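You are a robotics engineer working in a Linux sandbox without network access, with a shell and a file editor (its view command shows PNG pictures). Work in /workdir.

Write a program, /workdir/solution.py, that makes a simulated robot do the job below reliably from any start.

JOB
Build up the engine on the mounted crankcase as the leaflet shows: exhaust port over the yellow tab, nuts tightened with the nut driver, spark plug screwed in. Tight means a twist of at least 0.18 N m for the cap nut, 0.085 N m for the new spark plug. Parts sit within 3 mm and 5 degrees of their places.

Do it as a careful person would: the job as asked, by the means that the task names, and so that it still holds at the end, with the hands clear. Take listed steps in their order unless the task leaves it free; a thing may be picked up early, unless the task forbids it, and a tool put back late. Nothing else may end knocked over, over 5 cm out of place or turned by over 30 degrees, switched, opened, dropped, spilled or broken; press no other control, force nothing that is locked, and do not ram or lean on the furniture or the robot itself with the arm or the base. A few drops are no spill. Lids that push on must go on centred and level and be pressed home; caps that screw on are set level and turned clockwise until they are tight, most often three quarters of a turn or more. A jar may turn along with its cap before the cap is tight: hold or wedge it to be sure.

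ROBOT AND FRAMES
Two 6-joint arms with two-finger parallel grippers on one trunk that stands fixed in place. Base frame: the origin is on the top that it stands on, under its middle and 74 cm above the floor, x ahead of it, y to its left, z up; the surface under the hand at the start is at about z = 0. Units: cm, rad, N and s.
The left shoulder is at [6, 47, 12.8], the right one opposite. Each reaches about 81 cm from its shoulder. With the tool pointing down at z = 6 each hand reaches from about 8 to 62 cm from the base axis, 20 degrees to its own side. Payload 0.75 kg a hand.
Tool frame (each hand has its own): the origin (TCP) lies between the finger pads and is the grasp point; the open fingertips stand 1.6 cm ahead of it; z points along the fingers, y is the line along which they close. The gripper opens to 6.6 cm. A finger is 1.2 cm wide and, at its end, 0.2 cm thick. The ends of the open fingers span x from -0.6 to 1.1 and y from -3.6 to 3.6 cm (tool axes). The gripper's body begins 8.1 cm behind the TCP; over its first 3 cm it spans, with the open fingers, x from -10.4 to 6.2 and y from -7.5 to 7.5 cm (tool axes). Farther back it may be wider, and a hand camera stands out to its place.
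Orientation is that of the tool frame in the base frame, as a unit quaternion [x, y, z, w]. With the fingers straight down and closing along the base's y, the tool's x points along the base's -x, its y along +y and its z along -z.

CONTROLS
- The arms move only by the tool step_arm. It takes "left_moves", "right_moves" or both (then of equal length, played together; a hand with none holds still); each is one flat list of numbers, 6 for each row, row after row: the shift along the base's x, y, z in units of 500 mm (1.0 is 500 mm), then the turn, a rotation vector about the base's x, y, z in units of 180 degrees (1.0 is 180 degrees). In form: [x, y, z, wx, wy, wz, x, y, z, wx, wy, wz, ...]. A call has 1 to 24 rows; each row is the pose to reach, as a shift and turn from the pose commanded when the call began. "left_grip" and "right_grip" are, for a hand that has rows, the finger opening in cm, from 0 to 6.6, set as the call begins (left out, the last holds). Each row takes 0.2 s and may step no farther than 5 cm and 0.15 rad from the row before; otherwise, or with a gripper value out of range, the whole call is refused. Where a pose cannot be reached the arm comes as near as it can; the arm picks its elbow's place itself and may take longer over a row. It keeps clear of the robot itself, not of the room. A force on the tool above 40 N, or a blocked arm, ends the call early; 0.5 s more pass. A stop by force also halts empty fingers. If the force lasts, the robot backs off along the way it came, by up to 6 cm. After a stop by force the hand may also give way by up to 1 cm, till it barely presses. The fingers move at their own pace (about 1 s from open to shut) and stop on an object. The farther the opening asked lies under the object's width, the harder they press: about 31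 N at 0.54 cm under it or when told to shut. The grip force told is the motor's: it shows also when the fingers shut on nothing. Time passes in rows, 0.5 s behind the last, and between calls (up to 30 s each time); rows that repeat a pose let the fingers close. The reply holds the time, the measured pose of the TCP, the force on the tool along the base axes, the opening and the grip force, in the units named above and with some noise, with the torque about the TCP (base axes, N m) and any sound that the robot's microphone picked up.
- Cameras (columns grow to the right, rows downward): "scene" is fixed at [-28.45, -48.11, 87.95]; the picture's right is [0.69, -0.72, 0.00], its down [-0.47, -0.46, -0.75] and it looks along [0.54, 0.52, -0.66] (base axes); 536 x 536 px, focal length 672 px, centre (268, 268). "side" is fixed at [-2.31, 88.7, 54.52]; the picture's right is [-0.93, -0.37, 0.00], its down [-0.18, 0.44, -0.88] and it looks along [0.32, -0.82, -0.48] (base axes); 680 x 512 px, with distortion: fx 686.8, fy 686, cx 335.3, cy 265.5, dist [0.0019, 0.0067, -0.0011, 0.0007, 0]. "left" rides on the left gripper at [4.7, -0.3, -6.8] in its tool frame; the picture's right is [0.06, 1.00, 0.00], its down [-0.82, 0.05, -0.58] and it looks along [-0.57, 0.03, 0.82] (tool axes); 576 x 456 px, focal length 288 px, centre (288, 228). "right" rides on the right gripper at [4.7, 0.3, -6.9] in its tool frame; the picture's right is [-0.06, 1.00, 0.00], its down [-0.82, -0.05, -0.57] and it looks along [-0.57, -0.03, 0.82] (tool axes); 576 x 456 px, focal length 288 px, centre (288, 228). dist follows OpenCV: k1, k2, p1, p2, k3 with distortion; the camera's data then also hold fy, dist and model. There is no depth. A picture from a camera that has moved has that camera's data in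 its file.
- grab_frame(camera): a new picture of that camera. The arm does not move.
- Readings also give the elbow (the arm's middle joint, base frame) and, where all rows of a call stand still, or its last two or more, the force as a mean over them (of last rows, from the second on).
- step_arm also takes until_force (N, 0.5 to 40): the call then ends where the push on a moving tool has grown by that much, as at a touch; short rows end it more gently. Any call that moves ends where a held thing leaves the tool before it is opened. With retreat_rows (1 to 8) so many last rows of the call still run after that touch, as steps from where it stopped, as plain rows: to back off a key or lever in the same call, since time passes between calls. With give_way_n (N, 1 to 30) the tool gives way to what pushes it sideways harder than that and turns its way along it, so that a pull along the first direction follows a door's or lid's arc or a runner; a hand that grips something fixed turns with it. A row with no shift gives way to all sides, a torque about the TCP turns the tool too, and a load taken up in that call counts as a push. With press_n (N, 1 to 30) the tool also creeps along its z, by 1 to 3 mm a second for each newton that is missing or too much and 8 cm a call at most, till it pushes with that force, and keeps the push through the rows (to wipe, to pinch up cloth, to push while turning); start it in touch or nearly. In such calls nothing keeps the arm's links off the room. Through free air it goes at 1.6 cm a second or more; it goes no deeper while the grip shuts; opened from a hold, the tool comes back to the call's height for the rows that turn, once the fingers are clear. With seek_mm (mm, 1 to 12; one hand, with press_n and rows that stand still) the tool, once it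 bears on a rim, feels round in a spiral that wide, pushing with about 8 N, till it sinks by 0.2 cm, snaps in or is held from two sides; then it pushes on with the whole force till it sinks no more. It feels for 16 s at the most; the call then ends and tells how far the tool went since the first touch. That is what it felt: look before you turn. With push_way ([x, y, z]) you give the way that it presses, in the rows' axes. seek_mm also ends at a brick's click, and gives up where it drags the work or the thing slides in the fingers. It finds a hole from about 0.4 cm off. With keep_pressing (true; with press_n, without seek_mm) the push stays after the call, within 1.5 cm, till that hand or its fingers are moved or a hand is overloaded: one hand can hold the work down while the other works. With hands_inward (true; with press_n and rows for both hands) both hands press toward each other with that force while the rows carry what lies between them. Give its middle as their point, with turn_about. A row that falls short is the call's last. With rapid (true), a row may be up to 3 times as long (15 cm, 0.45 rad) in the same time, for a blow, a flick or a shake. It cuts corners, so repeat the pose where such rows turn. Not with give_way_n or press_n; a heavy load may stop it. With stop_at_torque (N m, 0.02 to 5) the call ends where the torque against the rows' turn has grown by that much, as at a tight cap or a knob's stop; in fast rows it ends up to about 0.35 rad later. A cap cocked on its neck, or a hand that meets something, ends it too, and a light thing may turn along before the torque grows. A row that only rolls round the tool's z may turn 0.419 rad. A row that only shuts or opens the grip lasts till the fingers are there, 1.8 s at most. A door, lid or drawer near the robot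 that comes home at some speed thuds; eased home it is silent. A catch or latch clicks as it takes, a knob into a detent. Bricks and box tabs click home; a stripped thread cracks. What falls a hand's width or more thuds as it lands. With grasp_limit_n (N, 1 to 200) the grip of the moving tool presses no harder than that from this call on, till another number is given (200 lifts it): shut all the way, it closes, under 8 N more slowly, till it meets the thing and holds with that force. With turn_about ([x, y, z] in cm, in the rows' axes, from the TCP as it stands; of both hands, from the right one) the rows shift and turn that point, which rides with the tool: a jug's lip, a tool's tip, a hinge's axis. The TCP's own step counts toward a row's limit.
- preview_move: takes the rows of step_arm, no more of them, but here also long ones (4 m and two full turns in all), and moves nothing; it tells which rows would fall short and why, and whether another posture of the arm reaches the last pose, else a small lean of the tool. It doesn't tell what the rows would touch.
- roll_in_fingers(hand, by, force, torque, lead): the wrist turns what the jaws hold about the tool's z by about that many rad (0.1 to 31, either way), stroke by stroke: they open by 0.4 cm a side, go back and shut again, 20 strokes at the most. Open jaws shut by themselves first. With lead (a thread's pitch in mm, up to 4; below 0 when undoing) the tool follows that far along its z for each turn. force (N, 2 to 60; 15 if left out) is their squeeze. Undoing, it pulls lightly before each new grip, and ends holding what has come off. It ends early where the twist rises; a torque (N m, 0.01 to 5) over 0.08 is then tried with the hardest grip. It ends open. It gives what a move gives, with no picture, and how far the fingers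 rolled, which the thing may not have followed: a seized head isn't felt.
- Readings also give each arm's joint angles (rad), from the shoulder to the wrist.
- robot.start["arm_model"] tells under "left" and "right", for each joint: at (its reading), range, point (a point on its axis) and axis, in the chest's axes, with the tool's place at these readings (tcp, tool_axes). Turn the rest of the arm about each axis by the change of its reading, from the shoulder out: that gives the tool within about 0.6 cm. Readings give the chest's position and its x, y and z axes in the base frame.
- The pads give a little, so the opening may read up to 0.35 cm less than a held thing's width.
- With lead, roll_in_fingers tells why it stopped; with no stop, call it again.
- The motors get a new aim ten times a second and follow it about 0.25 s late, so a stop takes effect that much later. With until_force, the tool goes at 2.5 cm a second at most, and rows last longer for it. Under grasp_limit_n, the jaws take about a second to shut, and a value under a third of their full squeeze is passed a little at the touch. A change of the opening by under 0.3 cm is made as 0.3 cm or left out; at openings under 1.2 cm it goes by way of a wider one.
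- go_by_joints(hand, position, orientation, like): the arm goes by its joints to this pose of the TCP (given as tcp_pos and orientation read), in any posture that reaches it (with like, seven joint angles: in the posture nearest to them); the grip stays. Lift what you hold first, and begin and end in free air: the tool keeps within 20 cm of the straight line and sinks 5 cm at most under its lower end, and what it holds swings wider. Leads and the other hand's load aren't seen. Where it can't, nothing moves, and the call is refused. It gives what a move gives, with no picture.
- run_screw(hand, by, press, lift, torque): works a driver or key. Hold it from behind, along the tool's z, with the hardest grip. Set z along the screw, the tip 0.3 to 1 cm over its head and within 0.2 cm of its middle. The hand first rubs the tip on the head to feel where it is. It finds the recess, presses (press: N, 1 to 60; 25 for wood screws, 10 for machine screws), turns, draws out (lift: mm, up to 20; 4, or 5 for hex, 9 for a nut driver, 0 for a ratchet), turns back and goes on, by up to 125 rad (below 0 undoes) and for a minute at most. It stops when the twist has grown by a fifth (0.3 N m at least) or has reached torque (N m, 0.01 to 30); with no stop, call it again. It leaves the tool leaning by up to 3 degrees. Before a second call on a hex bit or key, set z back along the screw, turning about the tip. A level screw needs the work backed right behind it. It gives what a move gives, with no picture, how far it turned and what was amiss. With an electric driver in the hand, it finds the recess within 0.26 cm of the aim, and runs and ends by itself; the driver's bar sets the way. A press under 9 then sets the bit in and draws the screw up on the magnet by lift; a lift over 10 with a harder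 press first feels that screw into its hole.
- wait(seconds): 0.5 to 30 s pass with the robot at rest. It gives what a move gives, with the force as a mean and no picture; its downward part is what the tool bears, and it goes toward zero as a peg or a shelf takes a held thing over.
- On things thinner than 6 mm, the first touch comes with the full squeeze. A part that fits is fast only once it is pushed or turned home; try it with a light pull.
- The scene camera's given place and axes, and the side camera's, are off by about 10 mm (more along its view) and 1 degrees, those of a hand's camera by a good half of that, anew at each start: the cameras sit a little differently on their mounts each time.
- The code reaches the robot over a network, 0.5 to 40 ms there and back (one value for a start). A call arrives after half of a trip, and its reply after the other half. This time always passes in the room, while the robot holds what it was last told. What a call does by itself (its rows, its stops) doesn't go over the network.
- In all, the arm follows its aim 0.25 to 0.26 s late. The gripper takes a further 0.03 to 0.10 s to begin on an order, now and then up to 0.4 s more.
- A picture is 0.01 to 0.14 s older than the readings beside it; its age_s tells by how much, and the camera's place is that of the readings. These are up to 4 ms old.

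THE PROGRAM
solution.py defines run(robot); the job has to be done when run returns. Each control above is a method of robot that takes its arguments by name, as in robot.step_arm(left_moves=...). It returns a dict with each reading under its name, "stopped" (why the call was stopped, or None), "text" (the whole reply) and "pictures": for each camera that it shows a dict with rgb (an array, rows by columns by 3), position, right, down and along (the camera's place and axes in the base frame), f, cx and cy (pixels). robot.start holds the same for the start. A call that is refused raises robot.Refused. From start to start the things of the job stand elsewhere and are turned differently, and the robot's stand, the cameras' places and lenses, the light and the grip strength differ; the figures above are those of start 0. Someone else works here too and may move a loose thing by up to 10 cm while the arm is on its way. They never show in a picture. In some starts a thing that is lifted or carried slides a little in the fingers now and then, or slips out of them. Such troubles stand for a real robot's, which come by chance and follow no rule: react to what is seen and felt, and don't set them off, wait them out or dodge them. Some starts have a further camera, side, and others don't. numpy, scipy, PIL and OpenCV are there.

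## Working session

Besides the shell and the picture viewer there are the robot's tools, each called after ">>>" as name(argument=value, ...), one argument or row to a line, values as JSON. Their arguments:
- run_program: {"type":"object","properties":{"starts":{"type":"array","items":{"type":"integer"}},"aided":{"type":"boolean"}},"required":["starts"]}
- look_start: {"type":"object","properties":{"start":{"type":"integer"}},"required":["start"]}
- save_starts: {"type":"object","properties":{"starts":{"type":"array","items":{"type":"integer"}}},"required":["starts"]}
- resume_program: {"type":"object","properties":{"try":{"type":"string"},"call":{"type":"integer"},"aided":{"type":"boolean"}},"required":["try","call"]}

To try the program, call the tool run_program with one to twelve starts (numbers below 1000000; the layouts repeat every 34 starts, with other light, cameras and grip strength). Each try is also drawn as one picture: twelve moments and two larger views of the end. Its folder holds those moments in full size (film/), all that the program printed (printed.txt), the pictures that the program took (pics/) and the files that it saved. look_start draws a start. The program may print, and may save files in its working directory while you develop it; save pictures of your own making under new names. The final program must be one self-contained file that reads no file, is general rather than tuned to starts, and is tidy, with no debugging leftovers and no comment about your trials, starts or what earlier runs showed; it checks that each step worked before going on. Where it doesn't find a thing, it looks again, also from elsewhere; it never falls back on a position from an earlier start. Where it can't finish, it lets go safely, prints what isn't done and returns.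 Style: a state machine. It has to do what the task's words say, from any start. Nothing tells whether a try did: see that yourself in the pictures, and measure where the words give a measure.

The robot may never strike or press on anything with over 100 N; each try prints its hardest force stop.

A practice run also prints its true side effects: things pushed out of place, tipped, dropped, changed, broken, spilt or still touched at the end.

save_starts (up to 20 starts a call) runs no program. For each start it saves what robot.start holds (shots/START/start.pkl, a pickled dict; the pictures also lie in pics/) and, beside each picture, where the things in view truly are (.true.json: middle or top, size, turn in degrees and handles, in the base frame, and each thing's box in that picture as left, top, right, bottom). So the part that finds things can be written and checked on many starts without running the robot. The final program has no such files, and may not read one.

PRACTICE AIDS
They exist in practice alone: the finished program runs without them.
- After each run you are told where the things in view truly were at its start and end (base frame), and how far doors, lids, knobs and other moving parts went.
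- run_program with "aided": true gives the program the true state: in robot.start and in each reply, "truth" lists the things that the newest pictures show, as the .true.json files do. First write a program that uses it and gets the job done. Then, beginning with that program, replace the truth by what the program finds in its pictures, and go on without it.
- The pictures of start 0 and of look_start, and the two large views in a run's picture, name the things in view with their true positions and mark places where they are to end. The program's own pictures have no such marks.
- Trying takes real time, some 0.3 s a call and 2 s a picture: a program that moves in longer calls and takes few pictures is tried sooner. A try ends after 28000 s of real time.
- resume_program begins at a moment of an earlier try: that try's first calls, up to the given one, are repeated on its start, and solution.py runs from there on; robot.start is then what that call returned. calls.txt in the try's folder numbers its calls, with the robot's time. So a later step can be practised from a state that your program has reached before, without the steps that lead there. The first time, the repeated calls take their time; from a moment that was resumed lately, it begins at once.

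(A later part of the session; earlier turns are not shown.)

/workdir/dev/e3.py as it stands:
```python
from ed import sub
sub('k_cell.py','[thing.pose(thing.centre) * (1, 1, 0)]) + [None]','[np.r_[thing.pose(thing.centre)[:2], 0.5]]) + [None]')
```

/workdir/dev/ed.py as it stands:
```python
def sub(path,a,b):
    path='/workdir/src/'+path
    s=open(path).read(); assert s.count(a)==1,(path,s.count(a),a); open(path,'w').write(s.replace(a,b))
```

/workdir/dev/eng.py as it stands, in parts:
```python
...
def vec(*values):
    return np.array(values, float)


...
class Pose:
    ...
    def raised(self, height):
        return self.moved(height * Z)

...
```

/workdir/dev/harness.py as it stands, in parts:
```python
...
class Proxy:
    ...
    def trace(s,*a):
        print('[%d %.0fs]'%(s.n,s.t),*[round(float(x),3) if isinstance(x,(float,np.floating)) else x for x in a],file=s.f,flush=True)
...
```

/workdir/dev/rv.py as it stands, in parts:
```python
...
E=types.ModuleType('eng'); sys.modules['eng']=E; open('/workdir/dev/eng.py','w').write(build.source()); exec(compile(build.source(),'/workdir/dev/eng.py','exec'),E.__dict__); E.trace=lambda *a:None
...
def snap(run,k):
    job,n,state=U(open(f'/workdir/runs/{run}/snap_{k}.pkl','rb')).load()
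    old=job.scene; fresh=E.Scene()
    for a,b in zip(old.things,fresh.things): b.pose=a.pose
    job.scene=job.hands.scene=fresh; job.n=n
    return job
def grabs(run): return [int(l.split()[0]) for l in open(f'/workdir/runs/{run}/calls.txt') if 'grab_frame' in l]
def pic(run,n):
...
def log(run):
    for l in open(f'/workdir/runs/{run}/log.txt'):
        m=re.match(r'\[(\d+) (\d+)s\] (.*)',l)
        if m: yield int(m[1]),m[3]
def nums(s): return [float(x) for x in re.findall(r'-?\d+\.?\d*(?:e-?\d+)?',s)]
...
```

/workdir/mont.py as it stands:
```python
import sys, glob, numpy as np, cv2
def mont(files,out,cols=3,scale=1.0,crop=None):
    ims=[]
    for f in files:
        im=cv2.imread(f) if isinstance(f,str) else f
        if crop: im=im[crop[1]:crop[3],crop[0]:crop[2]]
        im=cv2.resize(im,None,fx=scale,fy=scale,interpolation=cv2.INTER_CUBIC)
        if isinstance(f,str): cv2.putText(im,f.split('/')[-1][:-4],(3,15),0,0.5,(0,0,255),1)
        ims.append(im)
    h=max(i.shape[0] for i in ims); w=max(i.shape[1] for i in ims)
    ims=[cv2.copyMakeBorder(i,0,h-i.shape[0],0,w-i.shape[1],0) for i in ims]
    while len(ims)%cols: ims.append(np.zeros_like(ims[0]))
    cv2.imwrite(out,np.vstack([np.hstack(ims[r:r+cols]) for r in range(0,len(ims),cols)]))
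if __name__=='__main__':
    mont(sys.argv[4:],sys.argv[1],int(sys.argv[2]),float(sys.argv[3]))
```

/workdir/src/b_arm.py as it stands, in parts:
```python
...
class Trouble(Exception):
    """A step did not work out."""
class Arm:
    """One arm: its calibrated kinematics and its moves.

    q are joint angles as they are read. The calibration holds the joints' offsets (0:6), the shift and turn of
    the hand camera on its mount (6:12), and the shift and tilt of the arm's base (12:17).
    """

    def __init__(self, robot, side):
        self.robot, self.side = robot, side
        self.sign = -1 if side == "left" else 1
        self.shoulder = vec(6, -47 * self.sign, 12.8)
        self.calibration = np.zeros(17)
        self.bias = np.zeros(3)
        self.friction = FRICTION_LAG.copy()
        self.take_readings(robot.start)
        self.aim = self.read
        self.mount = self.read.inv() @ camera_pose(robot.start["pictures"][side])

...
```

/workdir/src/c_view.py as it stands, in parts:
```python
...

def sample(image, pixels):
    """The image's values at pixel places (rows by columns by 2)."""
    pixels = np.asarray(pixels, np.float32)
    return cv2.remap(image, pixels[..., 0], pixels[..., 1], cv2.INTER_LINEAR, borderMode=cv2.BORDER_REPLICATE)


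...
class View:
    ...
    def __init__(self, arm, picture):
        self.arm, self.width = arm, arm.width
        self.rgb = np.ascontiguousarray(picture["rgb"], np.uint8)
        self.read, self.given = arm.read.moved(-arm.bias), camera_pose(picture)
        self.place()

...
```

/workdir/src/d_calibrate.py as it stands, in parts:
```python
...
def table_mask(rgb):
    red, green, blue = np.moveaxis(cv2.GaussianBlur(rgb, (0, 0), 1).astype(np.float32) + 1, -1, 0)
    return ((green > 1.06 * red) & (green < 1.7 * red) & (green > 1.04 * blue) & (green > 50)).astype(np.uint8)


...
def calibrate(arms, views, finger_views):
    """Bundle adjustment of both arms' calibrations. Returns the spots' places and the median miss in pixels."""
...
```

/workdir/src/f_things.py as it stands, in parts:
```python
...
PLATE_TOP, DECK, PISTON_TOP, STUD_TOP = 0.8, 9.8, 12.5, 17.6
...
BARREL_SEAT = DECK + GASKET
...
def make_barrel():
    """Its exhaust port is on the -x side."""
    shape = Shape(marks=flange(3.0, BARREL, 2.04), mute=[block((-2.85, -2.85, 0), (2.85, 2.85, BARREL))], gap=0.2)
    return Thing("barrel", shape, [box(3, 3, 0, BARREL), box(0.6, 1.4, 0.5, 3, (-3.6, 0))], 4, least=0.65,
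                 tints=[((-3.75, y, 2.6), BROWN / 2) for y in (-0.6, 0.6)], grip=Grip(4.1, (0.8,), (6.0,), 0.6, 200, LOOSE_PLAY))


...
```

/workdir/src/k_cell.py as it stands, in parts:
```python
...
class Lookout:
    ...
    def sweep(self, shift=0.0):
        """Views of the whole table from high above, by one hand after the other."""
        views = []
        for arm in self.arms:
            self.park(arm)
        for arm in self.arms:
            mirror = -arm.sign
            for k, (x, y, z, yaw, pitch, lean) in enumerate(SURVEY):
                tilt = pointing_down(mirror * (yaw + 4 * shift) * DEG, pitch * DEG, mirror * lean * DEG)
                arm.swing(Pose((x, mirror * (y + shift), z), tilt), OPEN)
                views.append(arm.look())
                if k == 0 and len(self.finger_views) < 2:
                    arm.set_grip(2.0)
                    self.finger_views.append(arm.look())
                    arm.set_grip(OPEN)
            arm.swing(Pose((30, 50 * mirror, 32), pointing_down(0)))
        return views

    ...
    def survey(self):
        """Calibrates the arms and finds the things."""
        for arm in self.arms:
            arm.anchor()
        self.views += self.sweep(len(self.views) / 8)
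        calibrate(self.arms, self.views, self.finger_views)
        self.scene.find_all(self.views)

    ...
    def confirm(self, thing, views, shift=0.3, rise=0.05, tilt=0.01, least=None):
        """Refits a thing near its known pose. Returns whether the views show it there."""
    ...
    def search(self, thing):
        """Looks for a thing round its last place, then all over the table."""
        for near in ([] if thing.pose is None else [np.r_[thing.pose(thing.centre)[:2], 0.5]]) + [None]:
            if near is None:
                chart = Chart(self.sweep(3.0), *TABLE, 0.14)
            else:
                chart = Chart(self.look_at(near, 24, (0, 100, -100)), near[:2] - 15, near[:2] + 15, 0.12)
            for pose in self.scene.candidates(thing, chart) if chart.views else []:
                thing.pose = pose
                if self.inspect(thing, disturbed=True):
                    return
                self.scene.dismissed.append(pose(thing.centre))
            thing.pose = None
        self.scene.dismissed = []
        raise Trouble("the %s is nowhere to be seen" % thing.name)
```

View /workdir/view/b.png

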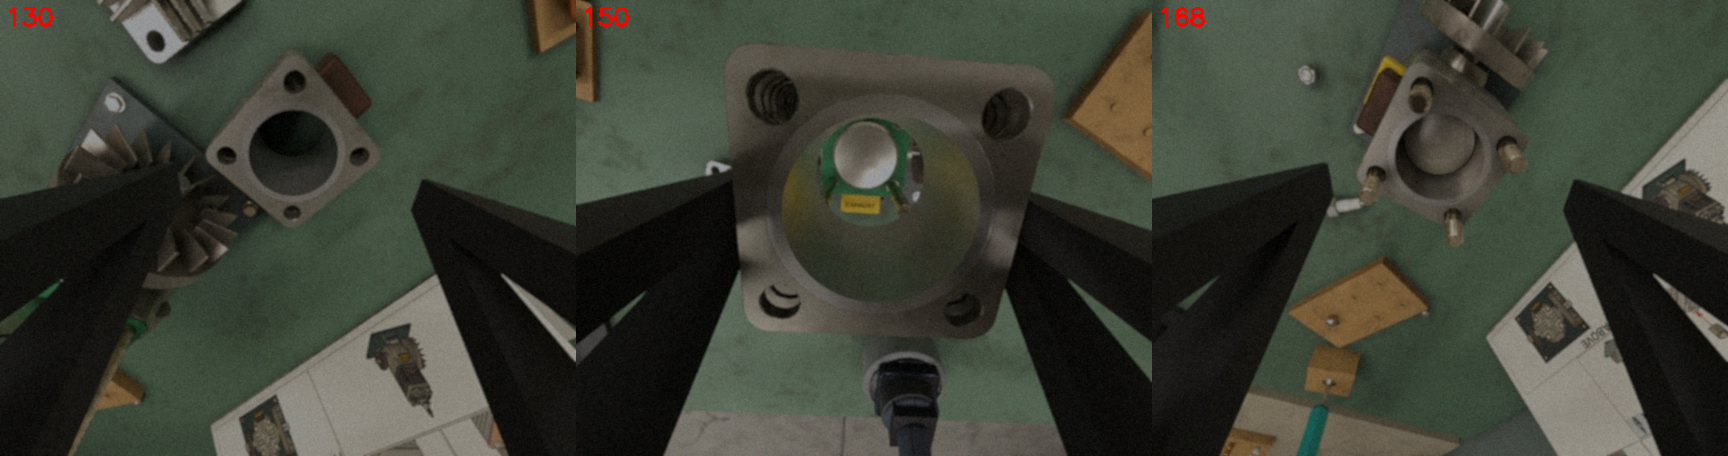

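View /workdir/view/a.png

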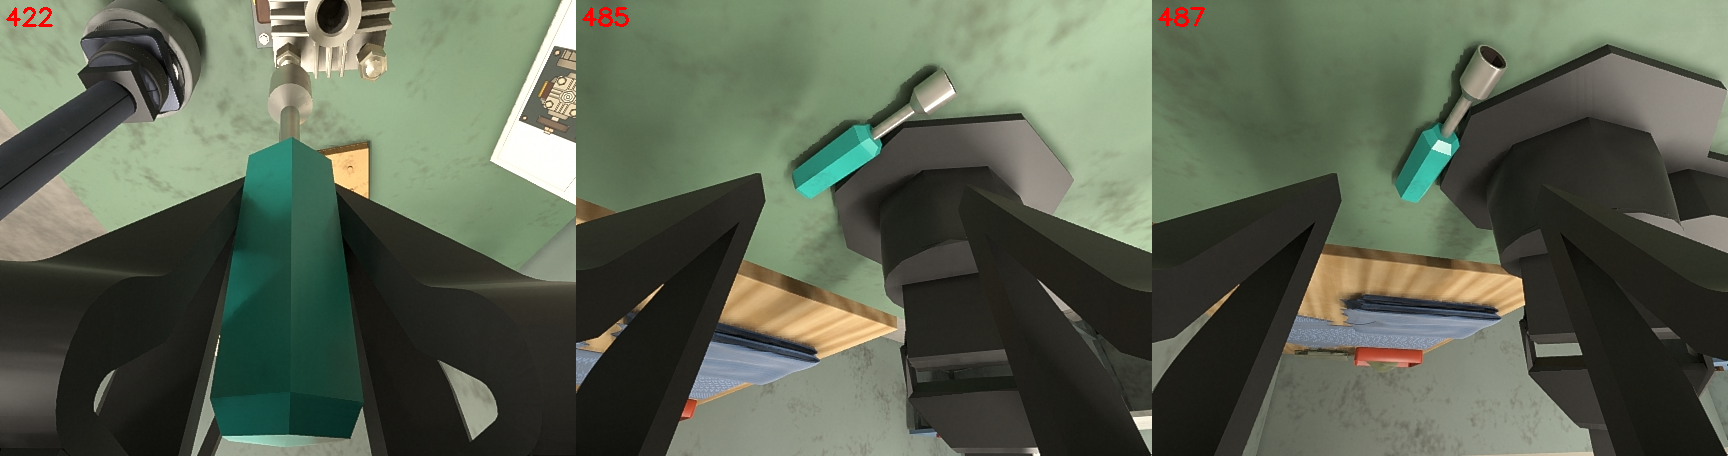

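```bash
cd /workdir/dev && cat > a8.py <<'EOF'
from rv import *
import collections
runs=sorted(d for d in os.listdir('/workdir/runs') if re.match(r'02[457]_',d))
for run in runs:
    S=collections.defaultdict(list); state=''
    for n,l in log(run):
        if l.startswith('=='): state=l.split()[1]
        m=re.match(r'confirm (.*?)( \d)? (\d\.\d+) ([\d.]+) tint',l)
        if m: S[m[1]].append(float(m[3]))
        if l.startswith('in hand'): S['hand'].append(nums(l)[6])
        if l.startswith('crank ['): S['crank'].append(nums(l)[4])
    b={}
    for side in('left','right'):
        fs=sorted(glob.glob(f'/workdir/runs/{run}/pics/*_{side}.png'))[1:9]
        ims=[cv2.imread(f).astype(np.float32) for f in fs]
        g=[i.mean(-1)[:170] for i in ims]
        b[side]=(np.median(g),np.median([np.median(abs(cv2.Laplacian(x,-1)))/.6745/20**.5 for x in g]),np.mean([np.percentile(abs(x[:,2:]-x[:,:-2]),99)/np.median(x) for x in g]))
    print(run[4:].replace('start',''),' '.join('%3.0f %.1f %.2f|'%b[s] for s in b),' '.join('%s %s'%(k[:6],' '.join('%2.0f'%(100*x) for x in sorted(v)[:3])) for k,v in sorted(S.items())))
EOF
python3 a8.py
```

```text
136 138 0.6 0.54| 129 0.8 0.36| barrel 87 93 96 base g 71 99 100 cap nu 61 72 72 crank 84 driver  0  0  0 hand 57 59 64 head 90 97 98 head g 87 94 97 nut dr 77 79 80 spark  78 78 79
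137 162 1.1 0.36| 147 0.7 0.40| barrel 82 100 100 base g 65 99 100 cap nu 58 63 66 crank 80 driver 100 hand 59 59 60 head 84 95 96 head g 88 94 96 nut dr 72 75 76 spark  77 81 82
138 127 0.6 0.36| 113 0.6 0.54| barrel 24 84 99 base g 58 99 100 cap nu 67 67 71 crank 80 driver 100 hand 62 62 63 head 88 96 97 head g 87 96 97 nut dr 76 78 80 spark  71 78 78
139 145 1.1 0.46| 123 1.0 0.45| barrel 89 92 97 base g 73 98 100 cap nu 69 69 69 crank 84 driver 100 hand 56 60 66 head 90 95 96 head g 26 91 95 nut dr 74 75 75 spark  64 67 75
141 131 1.7 0.37| 124 1.1 0.56| barrel 80 94 97 base g 64 71 99 cap nu 58 59 60 crank 79 driver 97 hand 44 50 52 head  9 10 81 head g 89 93 94 nut dr 65 72 72 spark  75 76 76
144 116 0.7 0.54| 106 0.8 0.40| barrel 86 93 99 base g 68 98 100 cap nu 54 59 62 crank 78 driver 100 hand 61 61 61 head 80 85 96 head g 88 94 95 nut dr 62 71 75 spark  77 79 87
148 118 0.8 0.36| 107 1.0 0.48| barrel 12 17 22 base g 72 100 100 cap nu 61 64 69 crank 78 driver 98 hand 56 59 59 head 89 93 93 head g 84 93 96 nut dr 67 69 73 spark  67 68 69
150 145 0.8 0.33| 138 0.6 0.39| barrel 84 85 98 base g 64 96 100 cap nu 44 44 67 crank 80 hand 47 49 50 head 83 91 93 head g 83 96 96 nut dr 15 20 20
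154 145 0.6 0.32| 119 0.6 0.38| barrel 81 96 100 base g 67 100 100 cap nu 53 55 66 crank 76 driver 100 hand 48 56 58 head 82 95 97 head g 79 93 95 nut dr 67 71 75 spark  74 77 79
159 128 0.6 0.46|  98 0.6 0.48| barrel 86 99 99 base g 73 97 100 cap nu 51 56 64 crank 82 driver 93 97 97 hand 63 64 64 head 88 94 96 head g 86 96 98 nut dr 68 73 77 spark  73 75 83
165 154 1.0 0.38| 148 0.6 0.36| barrel 85 99 99 base g 68 99 100 cap nu 52 66 67 crank 81 driver 100 hand 54 61 62 head 83 83 97 head g 88 96 97 nut dr 43 67 68 spark  74 74 78
167 145 0.7 0.51| 126 1.1 0.42| barrel 89 97 99 base g 68 95 100 cap nu 70 70 70 crank 81 driver 100 100 100 hand 45 58 59 head 82 85 96 head g 88 94 97 nut dr 71 72 75 spark  75 87 88
174 134 1.6 0.46| 129 0.8 0.44| barrel 85 94 100 base g 69 97 100 cap nu 64 67 68 crank 82 driver 98 hand 61 66 68 head 80 84 95 head g 91 96 97 nut dr 79 79 80 spark  77 84 85
176 131 0.6 0.45| 104 1.0 0.65| barrel 88 97 99 base g 76 98 100 cap nu 62 68 70 crank 80 driver 91 hand 55 56 71 head 85 87 94 head g 89 94 96 nut dr 76 79 80 spark  76 84 85
177 133 0.7 0.50|  99 0.6 0.32| barrel 90 99 100 base g 71 98 100 cap nu 59 59 65 crank 79 driver 100 hand 69 71 71 head 10 87 90 head g 91 94 96 nut dr 69 72 72 spark  75 79 79
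179 138 0.8 0.54| 109 0.9 0.33| barrel  8 91 97 base g 65 97 100 cap nu 61 62 64 crank 78 driver 93 hand 56 58 60 head 89 91 96 head g 90 93 97 nut dr 66 67 68 spark  64 67 72
180 107 1.2 0.41| 110 0.6 0.50| barrel 84 97 100 base g 73 100 100 cap nu  0 61 65 crank 80 driver 100 hand 53 64 65 head 74 83 86 head g 90 92 94 nut dr 77 77 78 spark  69 81 82
181 127 0.9 0.29| 125 1.0 0.40| barrel 85 96 99 base g 65 100 100 cap nu 64 64 66 crank 80 driver 100 100 hand 60 65 66 head 88 91 95 head g 87 92 95 nut dr 76 76 78 spark  77 80 84
183 126 0.9 0.51| 119 0.8 0.53| barrel 85 97 99 base g 81 100 100 cap nu 60 63 69 crank 83 driver 98 hand 55 63 66 head 88 96 97 head g 87 97 98 nut dr 74 81 82 spark  71 79 82
194 118 0.6 0.46| 114 1.0 0.37| barrel 88 97 98 base g 71 97 100 cap nu 69 70 71 crank 83 driver 100 hand 66 70 73 head 87 94 97 head g 84 95 95 nut dr 72 75 77 spark  74 83 86
195 157 0.6 0.35| 138 1.5 0.28| barrel 89 99 99 base g 71 98 100 cap nu 66 67 72 crank 82 hand 55 61 64 head 90 95 96 head g 85 95 96 nut dr 16 64 64
197 135 0.6 0.43| 120 0.6 0.54| barrel 83 100 100 base g 67 98 100 cap nu 62 62 73 crank 82 driver 98 hand 56 67 68 head 83 83 96 head g 85 93 97 nut dr 70 71 71 spark  72 81 82
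200 119 0.7 0.59| 111 0.7 0.56| barrel 88 94 99 base g 55 98 100 cap nu 34 48 51 crank 80 hand 46 61 61 head 77 82 96 head g 89 95 96
202 141 0.9 0.43| 130 1.4 0.55| barrel  4  6 90 base g 78 98 100 cap nu 65 71 71 crank 83 driver 100 hand 57 61 65 head 79 81 90 head g 82 94 99 nut dr 81 82 83 spark  78 82 86
212 131 0.7 0.60| 108 1.2 0.45| barrel 91 97 99 base g 73 95 100 cap nu 61 64 66 crank 82 hand 77 79 79 head 85 87 97 head g 90 93 95 nut dr 12 29 73
219 120 0.7 0.62| 104 0.6 0.46| barrel 77 97 100 base g 82 100 100 cap nu 62 68 69 crank 80 driver 100 hand 54 57 64 head 91 97 98 head g 79 94 95 nut dr 72 73 74 spark  60 82 83
220 129 1.2 0.50| 113 0.9 0.44| barrel 83 92 92 base g 56 59 97 cap nu 60 67 68 crank 78 driver 98 hand 27 48 56 head 91 96 97 head g 88 89 94 nut dr 71 72 73 spark  71 72 74
221 126 0.8 0.45| 138 0.6 0.41| barrel 80 84 100 base g 84 100 100 cap nu 66 68 70 crank 79 driver 100 hand 60 60 64 head 90 96 98 head g 91 95 98 nut dr 13 60 78 spark  75 78 82
223 138 1.5 0.40| 123 0.7 0.28| barrel 82 97 100 base g 73 99 99 cap nu 46 57 60 crank 78 driver 100 hand 57 63 66 head 88 95 98 head g 85 97 98 nut dr 74 76 76 spark  65 76 82
224  78 1.5 0.36| 119 0.9 0.41| barrel 16 18 18 base g 50 97 100 crank 66 hand 48 53 58
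225 132 1.4 0.38| 131 1.5 0.52| barrel 83 99 100 base g 65 99 99 cap nu 62 68 69 crank 78 driver 96 98 100 hand 54 62 64 head 86 92 94 head g 87 92 97 nut dr 72 74 74 spark  62 68 72
226 110 0.9 0.54| 109 1.0 0.66| barrel 88 96 99 base g 73 100 100 cap nu 59 70 70 crank 82 driver 100 hand 54 57 65 head 85 88 96 head g 86 93 94 nut dr 75 82 85 spark  78 84 86
227 122 1.2 0.38| 106 1.1 0.34| barrel 85 98 100 base g 68 98 99 cap nu 43 52 56 crank 75 driver 100 hand 50 51 52 head 88 91 95 head g 86 93 95 nut dr 72 73 74 spark  66 76 84
230 140 0.7 0.39| 107 0.7 0.46| barrel 85 97 97 base g 59 67 68 cap nu 60 66 67 crank 82 driver 98 hand 66 67 69 head 89 94 97 head g 79 95 96 nut dr 81 81 82 spark  70 75 78
232 118 1.3 0.57|  96 1.7 0.71| barrel 86 94 97 base g  7 70 98 cap nu 57 66 66 crank 82 driver 97 hand 57 58 68 head 90 95 98 head g 84 94 96 nut dr 80 82 84 spark  74 75 84
237 122 1.7 0.43| 109 1.0 0.42| barrel 17 84 98 base g 71 100 100 cap nu 63 64 65 crank 78 driver 100 hand 50 60 61 head 78 84 94 head g 82 93 95 nut dr 74 76 76 spark  71 78 84
```

>>> save_starts(
  starts=[510,544,578,612,646,680,714,748,782,816,850,884,918,952,986,1020,1054,1088,1122,1156],
)

```text
shots/510: start.pkl, pics/000_scene.true.json, pics/000_right.true.json, pics/000_left.true.json, pics/000_side.true.json
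shots/544: start.pkl, pics/000_scene.true.json, pics/000_right.true.json, pics/000_left.true.json, pics/000_side.true.json
shots/578: start.pkl, pics/000_scene.true.json, pics/000_right.true.json, pics/000_left.true.json, pics/000_side.true.json
shots/612: start.pkl, pics/000_scene.true.json, pics/000_right.true.json, pics/000_left.true.json, pics/000_side.true.json
shots/646: start.pkl, pics/000_scene.true.json, pics/000_right.true.json, pics/000_left.true.json, pics/000_side.true.json
shots/680: start.pkl, pics/000_scene.true.json, pics/000_right.true.json, pics/000_left.true.json, pics/000_side.true.json
shots/714: start.pkl, pics/000_scene.true.json, pics/000_right.true.json, pics/000_left.true.json, pics/000_side.true.json
shots/748: start.pkl, pics/000_scene.true.json, pics/000_right.true.json, pics/000_left.true.json, pics/000_side.true.json
shots/782: start.pkl, pics/000_scene.true.json, pics/000_right.true.json, pics/000_left.true.json, pics/000_side.true.json
shots/816: start.pkl, pics/000_scene.true.json, pics/000_right.true.json, pics/000_left.true.json, pics/000_side.true.json
shots/850: start.pkl, pics/000_scene.true.json, pics/000_right.true.json, pics/000_left.true.json, pics/000_side.true.json
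shots/884: start.pkl, pics/000_scene.true.json, pics/000_right.true.json, pics/000_left.true.json, pics/000_side.true.json
shots/918: start.pkl, pics/000_scene.true.json, pics/000_right.true.json, pics/000_left.true.json, pics/000_side.true.json
shots/952: start.pkl, pics/000_scene.true.json, pics/000_right.true.json, pics/000_left.true.json, pics/000_side.true.json
shots/986: start.pkl, pics/000_scene.true.json, pics/000_right.true.json, pics/000_left.true.json, pics/000_side.true.json
shots/1020: start.pkl, pics/000_scene.true.json, pics/000_right.true.json, pics/000_left.true.json, pics/000_side.true.json
shots/1054: start.pkl, pics/000_scene.true.json, pics/000_right.true.json, pics/000_left.true.json, pics/000_side.true.json
shots/1088: start.pkl, pics/000_scene.true.json, pics/000_right.true.json, pics/000_left.true.json, pics/000_side.true.json
shots/1122: start.pkl, pics/000_scene.true.json, pics/000_right.true.json, pics/000_left.true.json, pics/000_side.true.json
shots/1156: start.pkl, pics/000_scene.true.json, pics/000_right.true.json, pics/000_left.true.json, pics/000_side.true.json
```

>>> save_starts(
  starts=[1190,1224,1258,1292,1326,1360,1394,1428,1462,1496,1530,1564,1598,1632,1666,1700,1734,1768,1802,1836],
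)

```text
shots/1190: start.pkl, pics/000_scene.true.json, pics/000_right.true.json, pics/000_left.true.json, pics/000_side.true.json
shots/1224: start.pkl, pics/000_scene.true.json, pics/000_right.true.json, pics/000_left.true.json, pics/000_side.true.json
shots/1258: start.pkl, pics/000_scene.true.json, pics/000_right.true.json, pics/000_left.true.json, pics/000_side.true.json
shots/1292: start.pkl, pics/000_scene.true.json, pics/000_right.true.json, pics/000_left.true.json, pics/000_side.true.json
shots/1326: start.pkl, pics/000_scene.true.json, pics/000_right.true.json, pics/000_left.true.json, pics/000_side.true.json
shots/1360: start.pkl, pics/000_scene.true.json, pics/000_right.true.json, pics/000_left.true.json, pics/000_side.true.json
shots/1394: start.pkl, pics/000_scene.true.json, pics/000_right.true.json, pics/000_left.true.json, pics/000_side.true.json
shots/1428: start.pkl, pics/000_scene.true.json, pics/000_right.true.json, pics/000_left.true.json, pics/000_side.true.json
shots/1462: start.pkl, pics/000_scene.true.json, pics/000_right.true.json, pics/000_left.true.json, pics/000_side.true.json
shots/1496: start.pkl, pics/000_scene.true.json, pics/000_right.true.json, pics/000_left.true.json, pics/000_side.true.json
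shots/1530: start.pkl, pics/000_scene.true.json, pics/000_right.true.json, pics/000_left.true.json, pics/000_side.true.json
shots/1564: start.pkl, pics/000_scene.true.json, pics/000_right.true.json, pics/000_left.true.json, pics/000_side.true.json
shots/1598: start.pkl, pics/000_scene.true.json, pics/000_right.true.json, pics/000_left.true.json, pics/000_side.true.json
shots/1632: start.pkl, pics/000_scene.true.json, pics/000_right.true.json, pics/000_left.true.json, pics/000_side.true.json
shots/1666: start.pkl, pics/000_scene.true.json, pics/000_right.true.json, pics/000_left.true.json, pics/000_side.true.json
shots/1700: start.pkl, pics/000_scene.true.json, pics/000_right.true.json, pics/000_left.true.json, pics/000_side.true.json
shots/1734: start.pkl, pics/000_scene.true.json, pics/000_right.true.json, pics/000_left.true.json, pics/000_side.true.json
shots/1768: start.pkl, pics/000_scene.true.json, pics/000_right.true.json, pics/000_left.true.json, pics/000_side.true.json
shots/1802: start.pkl, pics/000_scene.true.json, pics/000_right.true.json, pics/000_left.true.json, pics/000_side.true.json
shots/1836: start.pkl, pics/000_scene.true.json, pics/000_right.true.json, pics/000_left.true.json, pics/000_side.true.json
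```

```bash
cd /workdir/dev && cat > a9.py <<'EOF'
from rv import *
rows=[]
for n in range(510,1837,34):
    for side in('left','right'):
        im=cv2.imread(f'/workdir/shots/{n}/pics/000_{side}.png'); g=im.astype(np.float32).mean(-1)
        m=table_mask(im[...,::-1])>0
        gr=np.hypot(g[1:-1,2:]-g[1:-1,:-2],g[2:,1:-1]-g[:-2,1:-1])
        rows.append((side,np.median(g[m]) if m.any() else 0,n,m.mean(),np.percentile(gr,98),np.median(im[m],0)[::-1] if m.any() else 0,(im.max(-1)>252).mean(),im))
for side in('left','right'):
    R=sorted((r for r in rows if r[0]==side),key=lambda r:r[1])
    print(side,' '.join('%.0f/%.0f'%(r[1],r[4]) for r in R)); print(' mask',min(r[3] for r in R),max(r[3] for r in R),'sat',max(r[6] for r in R))
R=sorted((r for r in rows if r[0]=='left'),key=lambda r:r[4]); R=R[:3]+R[-3:]
cv2.imwrite('../view/a.png',np.vstack([np.hstack([r[-1] for r in R[k:k+3]]) for k in(0,3)])); print([r[1:6] for r in R])
EOF
python3 a9.py; grep -n "def table_mask" -A12 ../src/d_calibrate.py; cat ../src/d_calibrate.py | sed -n 1,150p
```

```text
left 107/78 109/46 114/109 114/65 115/64 117/57 120/71 121/89 121/79 122/82 122/61 123/76 130/68 130/71 130/47 130/118 131/59 131/67 132/68 135/66 136/82 139/79 140/55 141/71 141/72 142/96 143/93 144/67 145/64 147/85 147/90 147/97 148/80 149/81 149/70 149/92 155/103 160/99 163/87 168/86
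 mask 0.07344968323586745 0.6688672636452242 sat 0.05981207358674464
right 80/45 83/45 83/30 93/45 97/47 97/56 101/50 104/39 105/50 106/59 106/59 106/60 108/46 109/47 109/63 109/57 110/68 110/62 111/57 112/59 113/61 114/53 116/52 117/59 117/65 117/62 119/58 120/61 122/58 124/61 126/59 127/55 129/64 129/69 131/58 131/66 133/55 135/60 144/80 152/80
 mask 0.1865063048245614 0.4726714790448343 sat 0.1363875182748538
[(np.float32(109.0), 612, np.float64(0.6309355202241715), np.float32(46.219006), array([105., 123.,  99.])), (np.float32(130.0), 1598, np.float64(0.6688672636452242), np.float32(47.334873), array([120., 145., 124.])), (np.float32(140.0), 1156, np.float64(0.4992994639376218), np.float32(54.72104), array([137., 154., 129.])), (np.float32(155.0), 952, np.float64(0.44055342348927873), np.float32(103.34739), array([153., 174., 138.])), (np.float32(114.0), 1258, np.float64(0.5282232273391813), np.float32(108.678085), array([112., 128., 102.])), (np.float32(130.0), 1802, np.float64(0.5585366410818714), np.float32(117.57064), array([125., 144., 123.]))]
8:def table_mask(rgb):
9-    red, green, blue = np.moveaxis(cv2.GaussianBlur(rgb, (0, 0), 1).astype(np.float32) + 1, -1, 0)
10-    return ((green > 1.06 * red) & (green < 1.7 * red) & (green > 1.04 * blue) & (green > 50)).astype(np.uint8)
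11-
12-
13-def feature_tracks(views):
14-    """Spots seen in several views, each as a list of (view, pixel, whether it lies on the table top)."""
15-    sift, matcher = cv2.SIFT_create(contrastThreshold=0.008, enable_precise_upscale=True), cv2.BFMatcher()
16-    pixels, looks, on_table, parent = [], [], [], {}
17-    for view in views:
18-        grey = cv2.cvtColor(view.rgb, cv2.COLOR_RGB2GRAY)
19-        spots, descriptors = sift.detectAndCompute(grey, cv2.erode(view.free, np.ones((9, 9))))
20-        room = cv2.distanceTransform(table_mask(view.rgb), cv2.DIST_L2, 3)


# ----------------------------------------------------------------------------- calibration

CALIBRATION_SPREAD = np.r_[vec(1, 0.7, 0.7, 3, 3, 3) * DEG, [0.6] * 3, [0.5 * DEG] * 3, [0.12] * 3, [0.25 * DEG] * 2]


def table_mask(rgb):
    red, green, blue = np.moveaxis(cv2.GaussianBlur(rgb, (0, 0), 1).astype(np.float32) + 1, -1, 0)
    return ((green > 1.06 * red) & (green < 1.7 * red) & (green > 1.04 * blue) & (green > 50)).astype(np.uint8)


def feature_tracks(views):
    """Spots seen in several views, each as a list of (view, pixel, whether it lies on the table top)."""
    sift, matcher = cv2.SIFT_create(contrastThreshold=0.008, enable_precise_upscale=True), cv2.BFMatcher()
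    pixels, looks, on_table, parent = [], [], [], {}
    for view in views:
        grey = cv2.cvtColor(view.rgb, cv2.COLOR_RGB2GRAY)
        spots, descriptors = sift.detectAndCompute(grey, cv2.erode(view.free, np.ones((9, 9))))
        room = cv2.distanceTransform(table_mask(view.rgb), cv2.DIST_L2, 3)
        pixels.append(np.array([s.pt for s in spots]))
        looks.append(descriptors)
        on_table.append([room[int(s.pt[1]), int(s.pt[0])] > 1.5 * s.size + 2 for s in spots])

    def root(item):
        while parent.setdefault(item, item) != item:
            item = parent[item]
        return item

    for a, b in itertools.combinations([k for k in range(len(views)) if len(pixels[k]) > 12], 2):
        pairs = np.array([(m.queryIdx, m.trainIdx) for m, rival in matcher.knnMatch(looks[a], looks[b], k=2)
                          if m.distance < 0.75 * rival.distance])
        if len(pairs) >= 12:
            _, agree = cv2.findEssentialMat(pixels[a][pairs[:, 0]], pixels[b][pairs[:, 1]], LENS, cv2.RANSAC, 0.999, 0.8, 300)
            if agree is not None and agree.sum() >= 10:
                for i, j in pairs[agree.ravel() > 0]:
                    parent[root((a, i))] = root((b, j))
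    tracks = {}
    for k, i in list(parent):
        tracks.setdefault(root((k, i)), []).append((k, pixels[k][i], on_table[k][i]))
    return [track for track in tracks.values() if len({k for k, _, _ in track}) == len(track)]


def rough_mount(arm, width, image):
    """The shift of the camera on its mount that puts the open fingers' tips where the picture shows them."""
    grey = cv2.GaussianBlur(image[..., 1], (0, 0), 1)
    dark = cv2.morphologyEx((grey < 0.55 * np.median(grey[:150])).astype(np.uint8), cv2.MORPH_OPEN, np.ones((3, 3)))
    labels, tips = cv2.connectedComponents(dark)[1], []
    for columns in (slice(60, 280), slice(296, 516)):
        half = labels[:, columns]
        rows, cols = np.nonzero(half == 1 + np.bincount(half[300:].ravel(), minlength=2)[1:].argmax())
        if not len(rows):
            raise Trouble("the %s camera does not show the fingers" % arm.side)
        tips.append((columns.start + cols[rows == rows.min()].mean(), rows.min() - 1))
    corners, shift = np.array([(0.854, side * (width / 2 + 0.11), TIP_Z) for side in (-1, 1)]), np.zeros(3)
    for _ in range(4):
        camera = arm.mount.moved(shift)
        shift += np.linalg.lstsq(pixel_gradient(camera, corners).reshape(4, 3), (project(camera, corners) - tips).ravel(),
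                                 rcond=None)[0]
    return shift


def fit_mount(arm, outlines):
    """Fits the camera's mount to the fingers' edges in (opening, picture) pairs. Returns its information matrix."""
    arm.calibration[6:12] = np.r_[rough_mount(arm, *outlines[0]), 0, 0, 0]
    for reach in (8, 6, 4, 3, 2, 2):
        camera, H = arm.camera_on_tool(), np.diag(CALIBRATION_SPREAD[6:12] ** -2)
        g = H @ arm.calibration[6:12]
        for (width, image), side in itertools.product(outlines, (-1, 1)):
            inside = project(camera, vec(0.3, side * (width / 2 + 0.6), -0.4))
            for (start, end), count in zip(finger_edges(width, side), (20, 10, 20)):
                points = np.linspace(start, end, count)
                pixels, normals = image_normals(camera, points, unit(end - start))
                normals *= np.sign(((pixels - inside) * normals).sum(1))[:, None]
                offsets, contrast = find_edges(image, pixels, normals, reach, polarity=1)
                moves = np.einsum("ni,nij->nj", normals, pixel_gradient(camera, points))
                rates = np.c_[-moves, np.cross(moves, points - camera.p)]
                weight = (contrast > 15) * (5 / reach) ** 2 / (1 + (3 * offsets / reach) ** 2)
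                H += rates.T * weight @ rates
                g -= rates.T * weight @ offsets
        arm.calibration[6:12] -= np.linalg.solve(H, g)
    return H


def calibrate(arms, views, finger_views):
    """Bundle adjustment of both arms' calibrations. Returns the spots' places and the median miss in pixels."""
    prior = np.diag(np.tile(CALIBRATION_SPREAD ** -2, 2))
    for k, arm in enumerate(arms):
        own = [view for view in views if view.arm is arm]
        outlines = [(own[-1].width, np.percentile([view.rgb for view in own], 60, 0).astype(np.uint8))]
        outlines += [(view.width, view.rgb) for view in finger_views if view.arm is arm]
        arm.calibration = np.zeros(17)
        arm.learn_bias(own)
        prior[17 * k + 6:17 * k + 12, 17 * k + 6:17 * k + 12] = fit_mount(arm, outlines)
        for view in own:
            view.place()
    spots, flat, seen = [], [], []
    for track in feature_tracks(views):
        across = [np.eye(3) - np.outer(ray, ray) for ray in (views[k].rays(pixel) for k, pixel, _ in track)]
        if np.linalg.eigvalsh(sum(across))[0] > 0.015:
            spot = np.linalg.solve(sum(across), sum(m @ views[k].camera.p for m, (k, _, _) in zip(across, track)))
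            if -8 < spot[2] < 30:
                seen += [(k, len(spots), *pixel) for k, pixel, _ in track]
                spots.append(spot)
                flat.append(all(on_table for _, _, on_table in track))
    if len(spots) < 60:
        raise Trouble("the pictures show too little to calibrate the arms")
    spots, flat, seen = np.array(spots), np.array(flat), np.array(seen)
    view_of, spot_of, pixels = seen[:, 0].astype(int), seen[:, 1].astype(int), seen[:, 2:]
    owner = [arms.index(view.arm) for view in views]
    first = np.array([arm.calibration for arm in arms])
    state = first.copy()
    for step in range(26):
        scale = max(0.6, 20 * 0.7 ** step)
        if step % 6 == 0:
            twists = np.zeros((len(views), 6, 2, 17))
            for twist, view, k in zip(twists, views, owner):
                twist[:, k] = jacobian(lambda c: view.arm.camera_at(view.q, c), state[k])
        miss, by_spot, by_state = np.zeros((len(seen), 2)), np.zeros((len(seen), 2, 3)), np.zeros((len(seen), 2, 34))
        for index, (view, k) in enumerate(zip(views, owner)):
            rows, camera = view_of == index, view.arm.camera_at(view.q, state[k])
            points = spots[spot_of[rows]]
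            miss[rows], by_spot[rows] = project(camera, points) - pixels[rows], pixel_gradient(camera, points)
            by_state[rows] = np.concatenate([-by_spot[rows], by_spot[rows] @ skew(points - camera.p)], 2) \
                @ twists[index].reshape(6, 34)
        weight = 2 * (1 + (norm(miss) / scale) ** 2) ** (-0.5 if step < 14 else -1)
        by_spot, by_state, wmiss = by_spot * weight[:, None, None], by_state * weight[:, None, None], miss * weight[:, None]
        spot_h, spot_g, link = np.tile(np.eye(3) * 1e-3, (len(spots), 1, 1)), np.zeros((len(spots), 3)), np.zeros((len(spots), 34, 3))
        np.add.at(spot_h, spot_of, by_spot.transpose(0, 2, 1) @ by_spot)
        np.add.at(spot_g, spot_of, np.einsum("nij,ni->nj", by_spot, wmiss))
        np.add.at(link, spot_of, by_state.transpose(0, 2, 1) @ by_spot)
        level = flat * (20 / scale) ** 2 / (1 + (4 * spots[:, 2] / scale) ** 2) ** 2
        spot_h[:, 2, 2] += level
        spot_g[:, 2] += level * spots[:, 2]
        spot_h, rates = np.linalg.inv(spot_h), by_state.reshape(-1, 34)
        H = rates.T @ rates + prior - np.einsum("mij,mkj->ik", link @ spot_h, link)
        g = rates.T @ wmiss.ravel() + prior @ (state - first).ravel() - np.einsum("mij,mj->i", link @ spot_h, spot_g)
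        change = -np.linalg.solve(H, g)
        state += change.reshape(2, 17)
        spots -= np.einsum("mij,mj->mi", spot_h, spot_g + change @ link)
    for arm, calibration in zip(arms, state):
        arm.calibration = calibration
    for view in views:
        view.place()
    worst = np.zeros(len(spots))
    np.maximum.at(worst, spot_of, norm(miss))
    return spots[worst < 1.0], float(np.median(norm(miss)))
```

View /workdir/view/a.png

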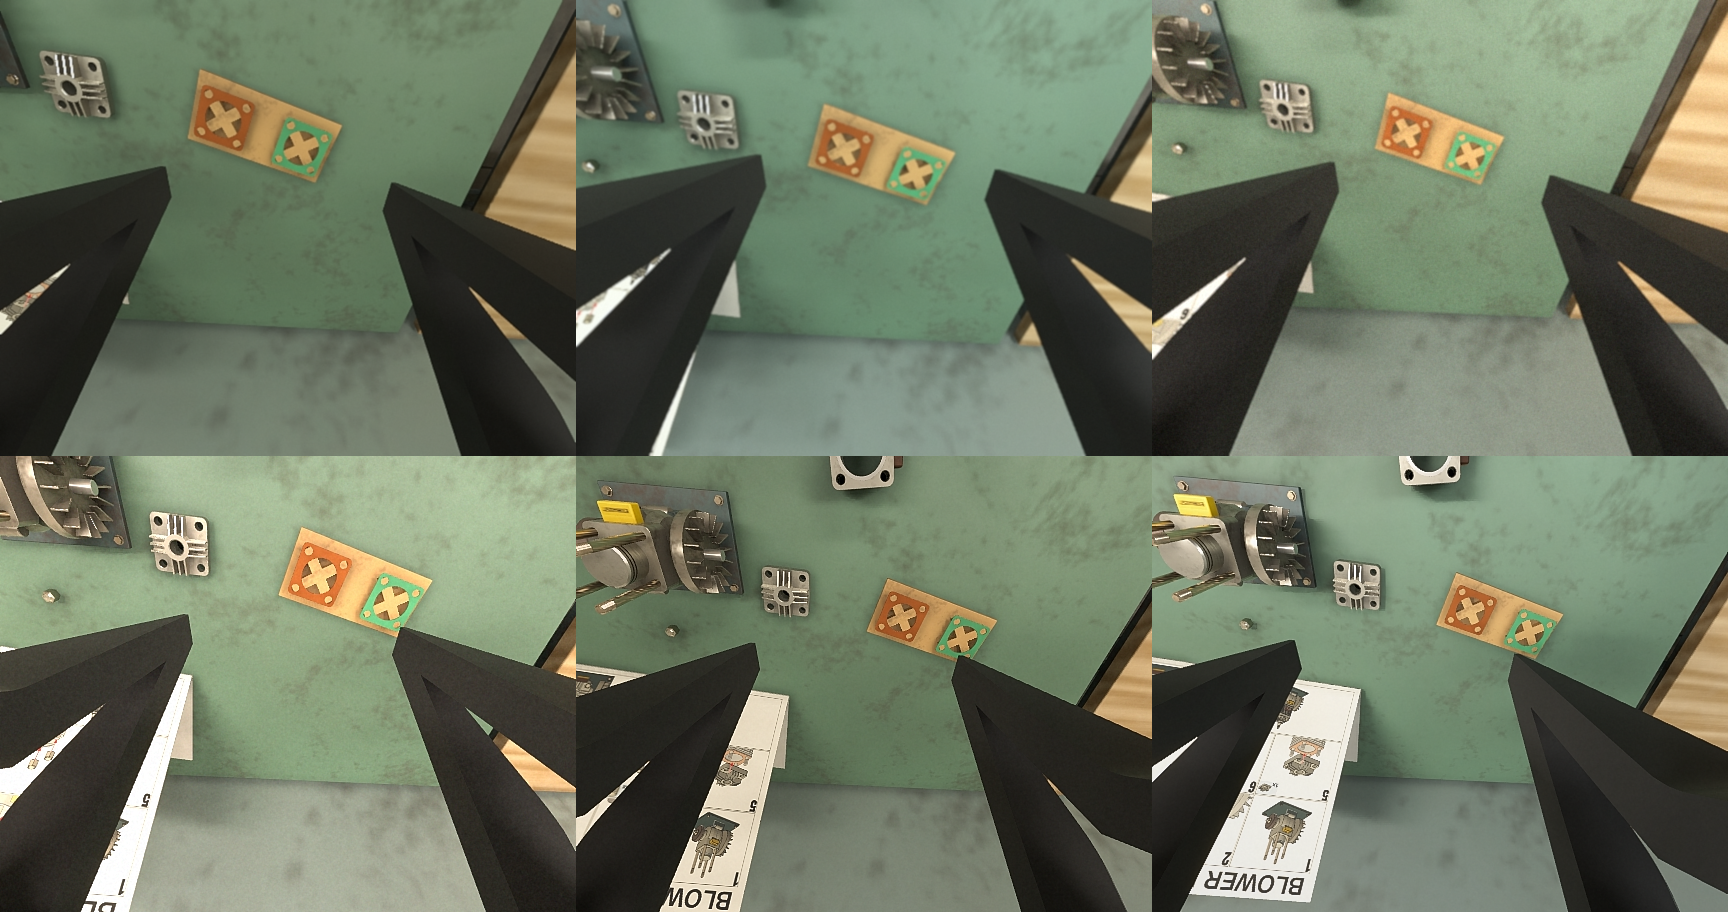

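```bash
cd /workdir/dev && cat > a10.py <<'EOF'
from rv import *
out=[]
for n in range(510,1837,34):
    im=cv2.imread(f'/workdir/shots/{n}/pics/000_left.png')[...,::-1]; c=np.median(im[10:150,150:430].reshape(-1,3),0); out.append((c[1]/c[0],c[1]/c[2],c[1],n,table_mask(im)[10:150,150:430].mean()))
for o in sorted(out)[:4]+sorted(out)[-2:]+sorted(out,key=lambda o:o[1])[:3]+sorted(out,key=lambda o:o[1])[-2:]: print(np.array(o))
runs=sorted(d for d in os.listdir('/workdir/runs') if re.match(r'02[457]_',d))
A=[]
for run in runs:
    for side in('left','right'):
        fs=sorted(glob.glob(f'/workdir/runs/{run}/pics/*_{side}.png'),key=lambda f:int(f.split('/')[-1].split('_')[0]))[1:10]
        ims=np.array([cv2.imread(f)[...,::-1] for f in fs]); c=np.median(ims[:,:150].reshape(-1,3),0)
        m=np.array([table_mask(i) for i in ims])[:,:150]>0; c2=np.median(ims[:,:150][m],0)
        A.append(np.r_[c,c2,m.mean(),c2[1]/c2[0],c2[1]/c2[2],c[1]/c[0],c[1]/c[2]])
        if m.mean()<.6 or c[1]<105: print(run,side,A[-1])
A=np.array(A); print(A.mean(0),A.std(0),A.min(0),A.max(0),sep='\n'); print(np.std(A[:,9]/A[:,7]),np.std(A[:,10]/A[:,8]))
EOF
python3 a10.py
```

```text
[  1.02   1.33 157.   782.     0.01]
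[  1.05   1.34 156.   646.     0.59]
[  1.11   1.27 185.   952.     0.72]
[   1.12    1.3   180.   1122.      0.86]
[   1.29    1.23  128.   1836.      0.83]
[  1.31   1.14 175.   510.     0.82]
[   1.25    1.13  157.   1564.      0.88]
[  1.31   1.14 175.   510.     0.82]
[   1.24    1.16  149.   1326.      0.88]
[   1.13    1.34  164.   1054.      0.81]
[  1.05   1.34 156.   646.     0.59]
025_start179 right [116.   122.    88.   107.   118.    83.     0.35   1.1    1.42   1.05   1.39]
027_start224 left [74.   87.   71.   73.   87.   70.    0.75  1.19  1.24  1.18  1.23]
[118.08 139.85 113.21 116.53 139.47 113.33   0.74   1.2    1.23   1.19   1.24]
[15.58 17.39 15.56 15.74 17.76 15.8   0.07  0.05  0.06  0.05  0.06]
[74.   87.   71.   73.   87.   70.    0.35  1.1   1.13  1.05  1.13]
[165.   183.   149.   164.   184.   151.     0.84   1.32   1.42   1.3    1.4 ]
0.008862785574990834 0.007839948477421716
```

```bash
cd /workdir/dev && cat > e4.py <<'EOF'
from ed import sub
sub('b_arm.py','''        self.bias = np.zeros(3)
''','''        self.bias, self.gain = np.zeros(3), np.ones(3)
''')
sub('b_arm.py','''    the hand camera on its mount (6:12), and the shift and tilt of the arm's base (12:17).
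''','''    the hand camera on its mount (6:12), and the shift and tilt of the arm's base (12:17). gain is that camera's
    white balance.
''')
sub('c_view.py','''        self.rgb = np.ascontiguousarray(picture["rgb"], np.uint8)
''','''        self.rgb = amplified(picture["rgb"], arm.gain)
''')
sub('c_view.py','''def sample(image, pixels):''','''def amplified(rgb, gain):
    return np.ascontiguousarray(np.minimum(rgb * gain + 0.5, 255), np.uint8)


def sample(image, pixels):''')
sub('d_calibrate.py','''

def table_mask(rgb):''','''TABLE_COLOUR = vec(118, 140, 113)


def balance_colours(arm, views):
    """Takes the cast out of a camera's pictures and brightens dim ones. Above the fingers they show mostly the table."""
    gain = TABLE_COLOUR / np.median([view.rgb[:150] for view in views], (0, 1, 2))
    gain /= min(gain.mean(), 1)
    trace("gain", arm.side, gain)
    arm.gain = arm.gain * gain
    for view in views:
        view.rgb = amplified(view.rgb, gain)


def table_mask(rgb):''')
sub('k_cell.py','''        calibrate(self.arms, self.views, self.finger_views)
        self.scene.find_all''','''        for arm in self.arms:
            balance_colours(arm, [view for view in self.views + self.finger_views if view.arm is arm])
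        calibrate(self.arms, self.views, self.finger_views)
        self.scene.find_all''')
sub('k_cell.py','''        """Looks for a thing round its last place, then all over the table."""
        for near in ([] if thing.pose is None else [np.r_[thing.pose(thing.centre)[:2], 0.5]]) + [None]:''','''        """Looks for a thing round its last place, then all over the table. If in vain, later looks ask for less."""
        last = thing.pose
        for near in ([] if last is None else [np.r_[last(thing.centre)[:2], 0.5]]) + [None]:''')
sub('k_cell.py','''        self.scene.dismissed = []
        raise Trouble("the %s is nowhere''','''        thing.pose, thing.least, self.scene.dismissed = last, max(0.88 * thing.least, 0.33), []
        raise Trouble("the %s is nowhere''')
sub('f_things.py','4, least=0.65,','4, least=0.6,')
sub('rv.py'.replace('rv.py','../dev/rv.py'),"    job.scene=job.hands.scene=fresh; job.n=n\n","    job.scene=job.hands.scene=fresh; job.n=n\n    for a in job.hands.arms: a.gain=getattr(a,'gain',np.ones(3))\n")
EOF
python3 e4.py && cat > a11.py <<'EOF'
from rv import *
E.trace=print
run='027_start224'
job=snap(run,1); sc=job.scene; H=job.hands; g=grabs(run)
for bal in (0,1):
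    if bal:
        for a in H.arms:
            balance_colours(a,[v for v in (view(job,run,n) for n in g[:18]) if v.arm is a])
    b=sc.barrel; b.pose=sc.crankcase.pose.raised(BARREL_SEAT); v=view(job,run,168); H.confirm(b,[v],.6,.1)
    b=sc.gaskets[0]; b.pose=sc.crankcase.pose.raised(DECK); H.confirm(b,[view(job,run,126)],.2,.3,.03)
cv2.imwrite('../view/a.png',v.rgb[...,::-1])
EOF
python3 a11.py
```

```text
confirm barrel 0.6294419765472412 147.2894287109375 tint 0.6600764304130384 [-0.03 -0.01 -0.03] [-0.03 -0.    0.13]
confirm base gasket 0.4769589304924011 112.56230926513672 tint 0.8017020716661551 [-0.04 -0.03  0.19] [ 0.37 -0.51 -0.88]
gain left [1.59 1.61 1.59]
gain right [1.04 1.04 1.06]
confirm barrel 0.781167209148407 182.79312133789062 tint 0.7035493671828545 [-0.03 -0.02 -0.03] [-0.08  0.    0.13]
confirm base gasket 0.6217291355133057 146.7280731201172 tint 0.8710777124661171 [-0.06 -0.04  0.19] [ 0.37 -0.77 -0.27]
```

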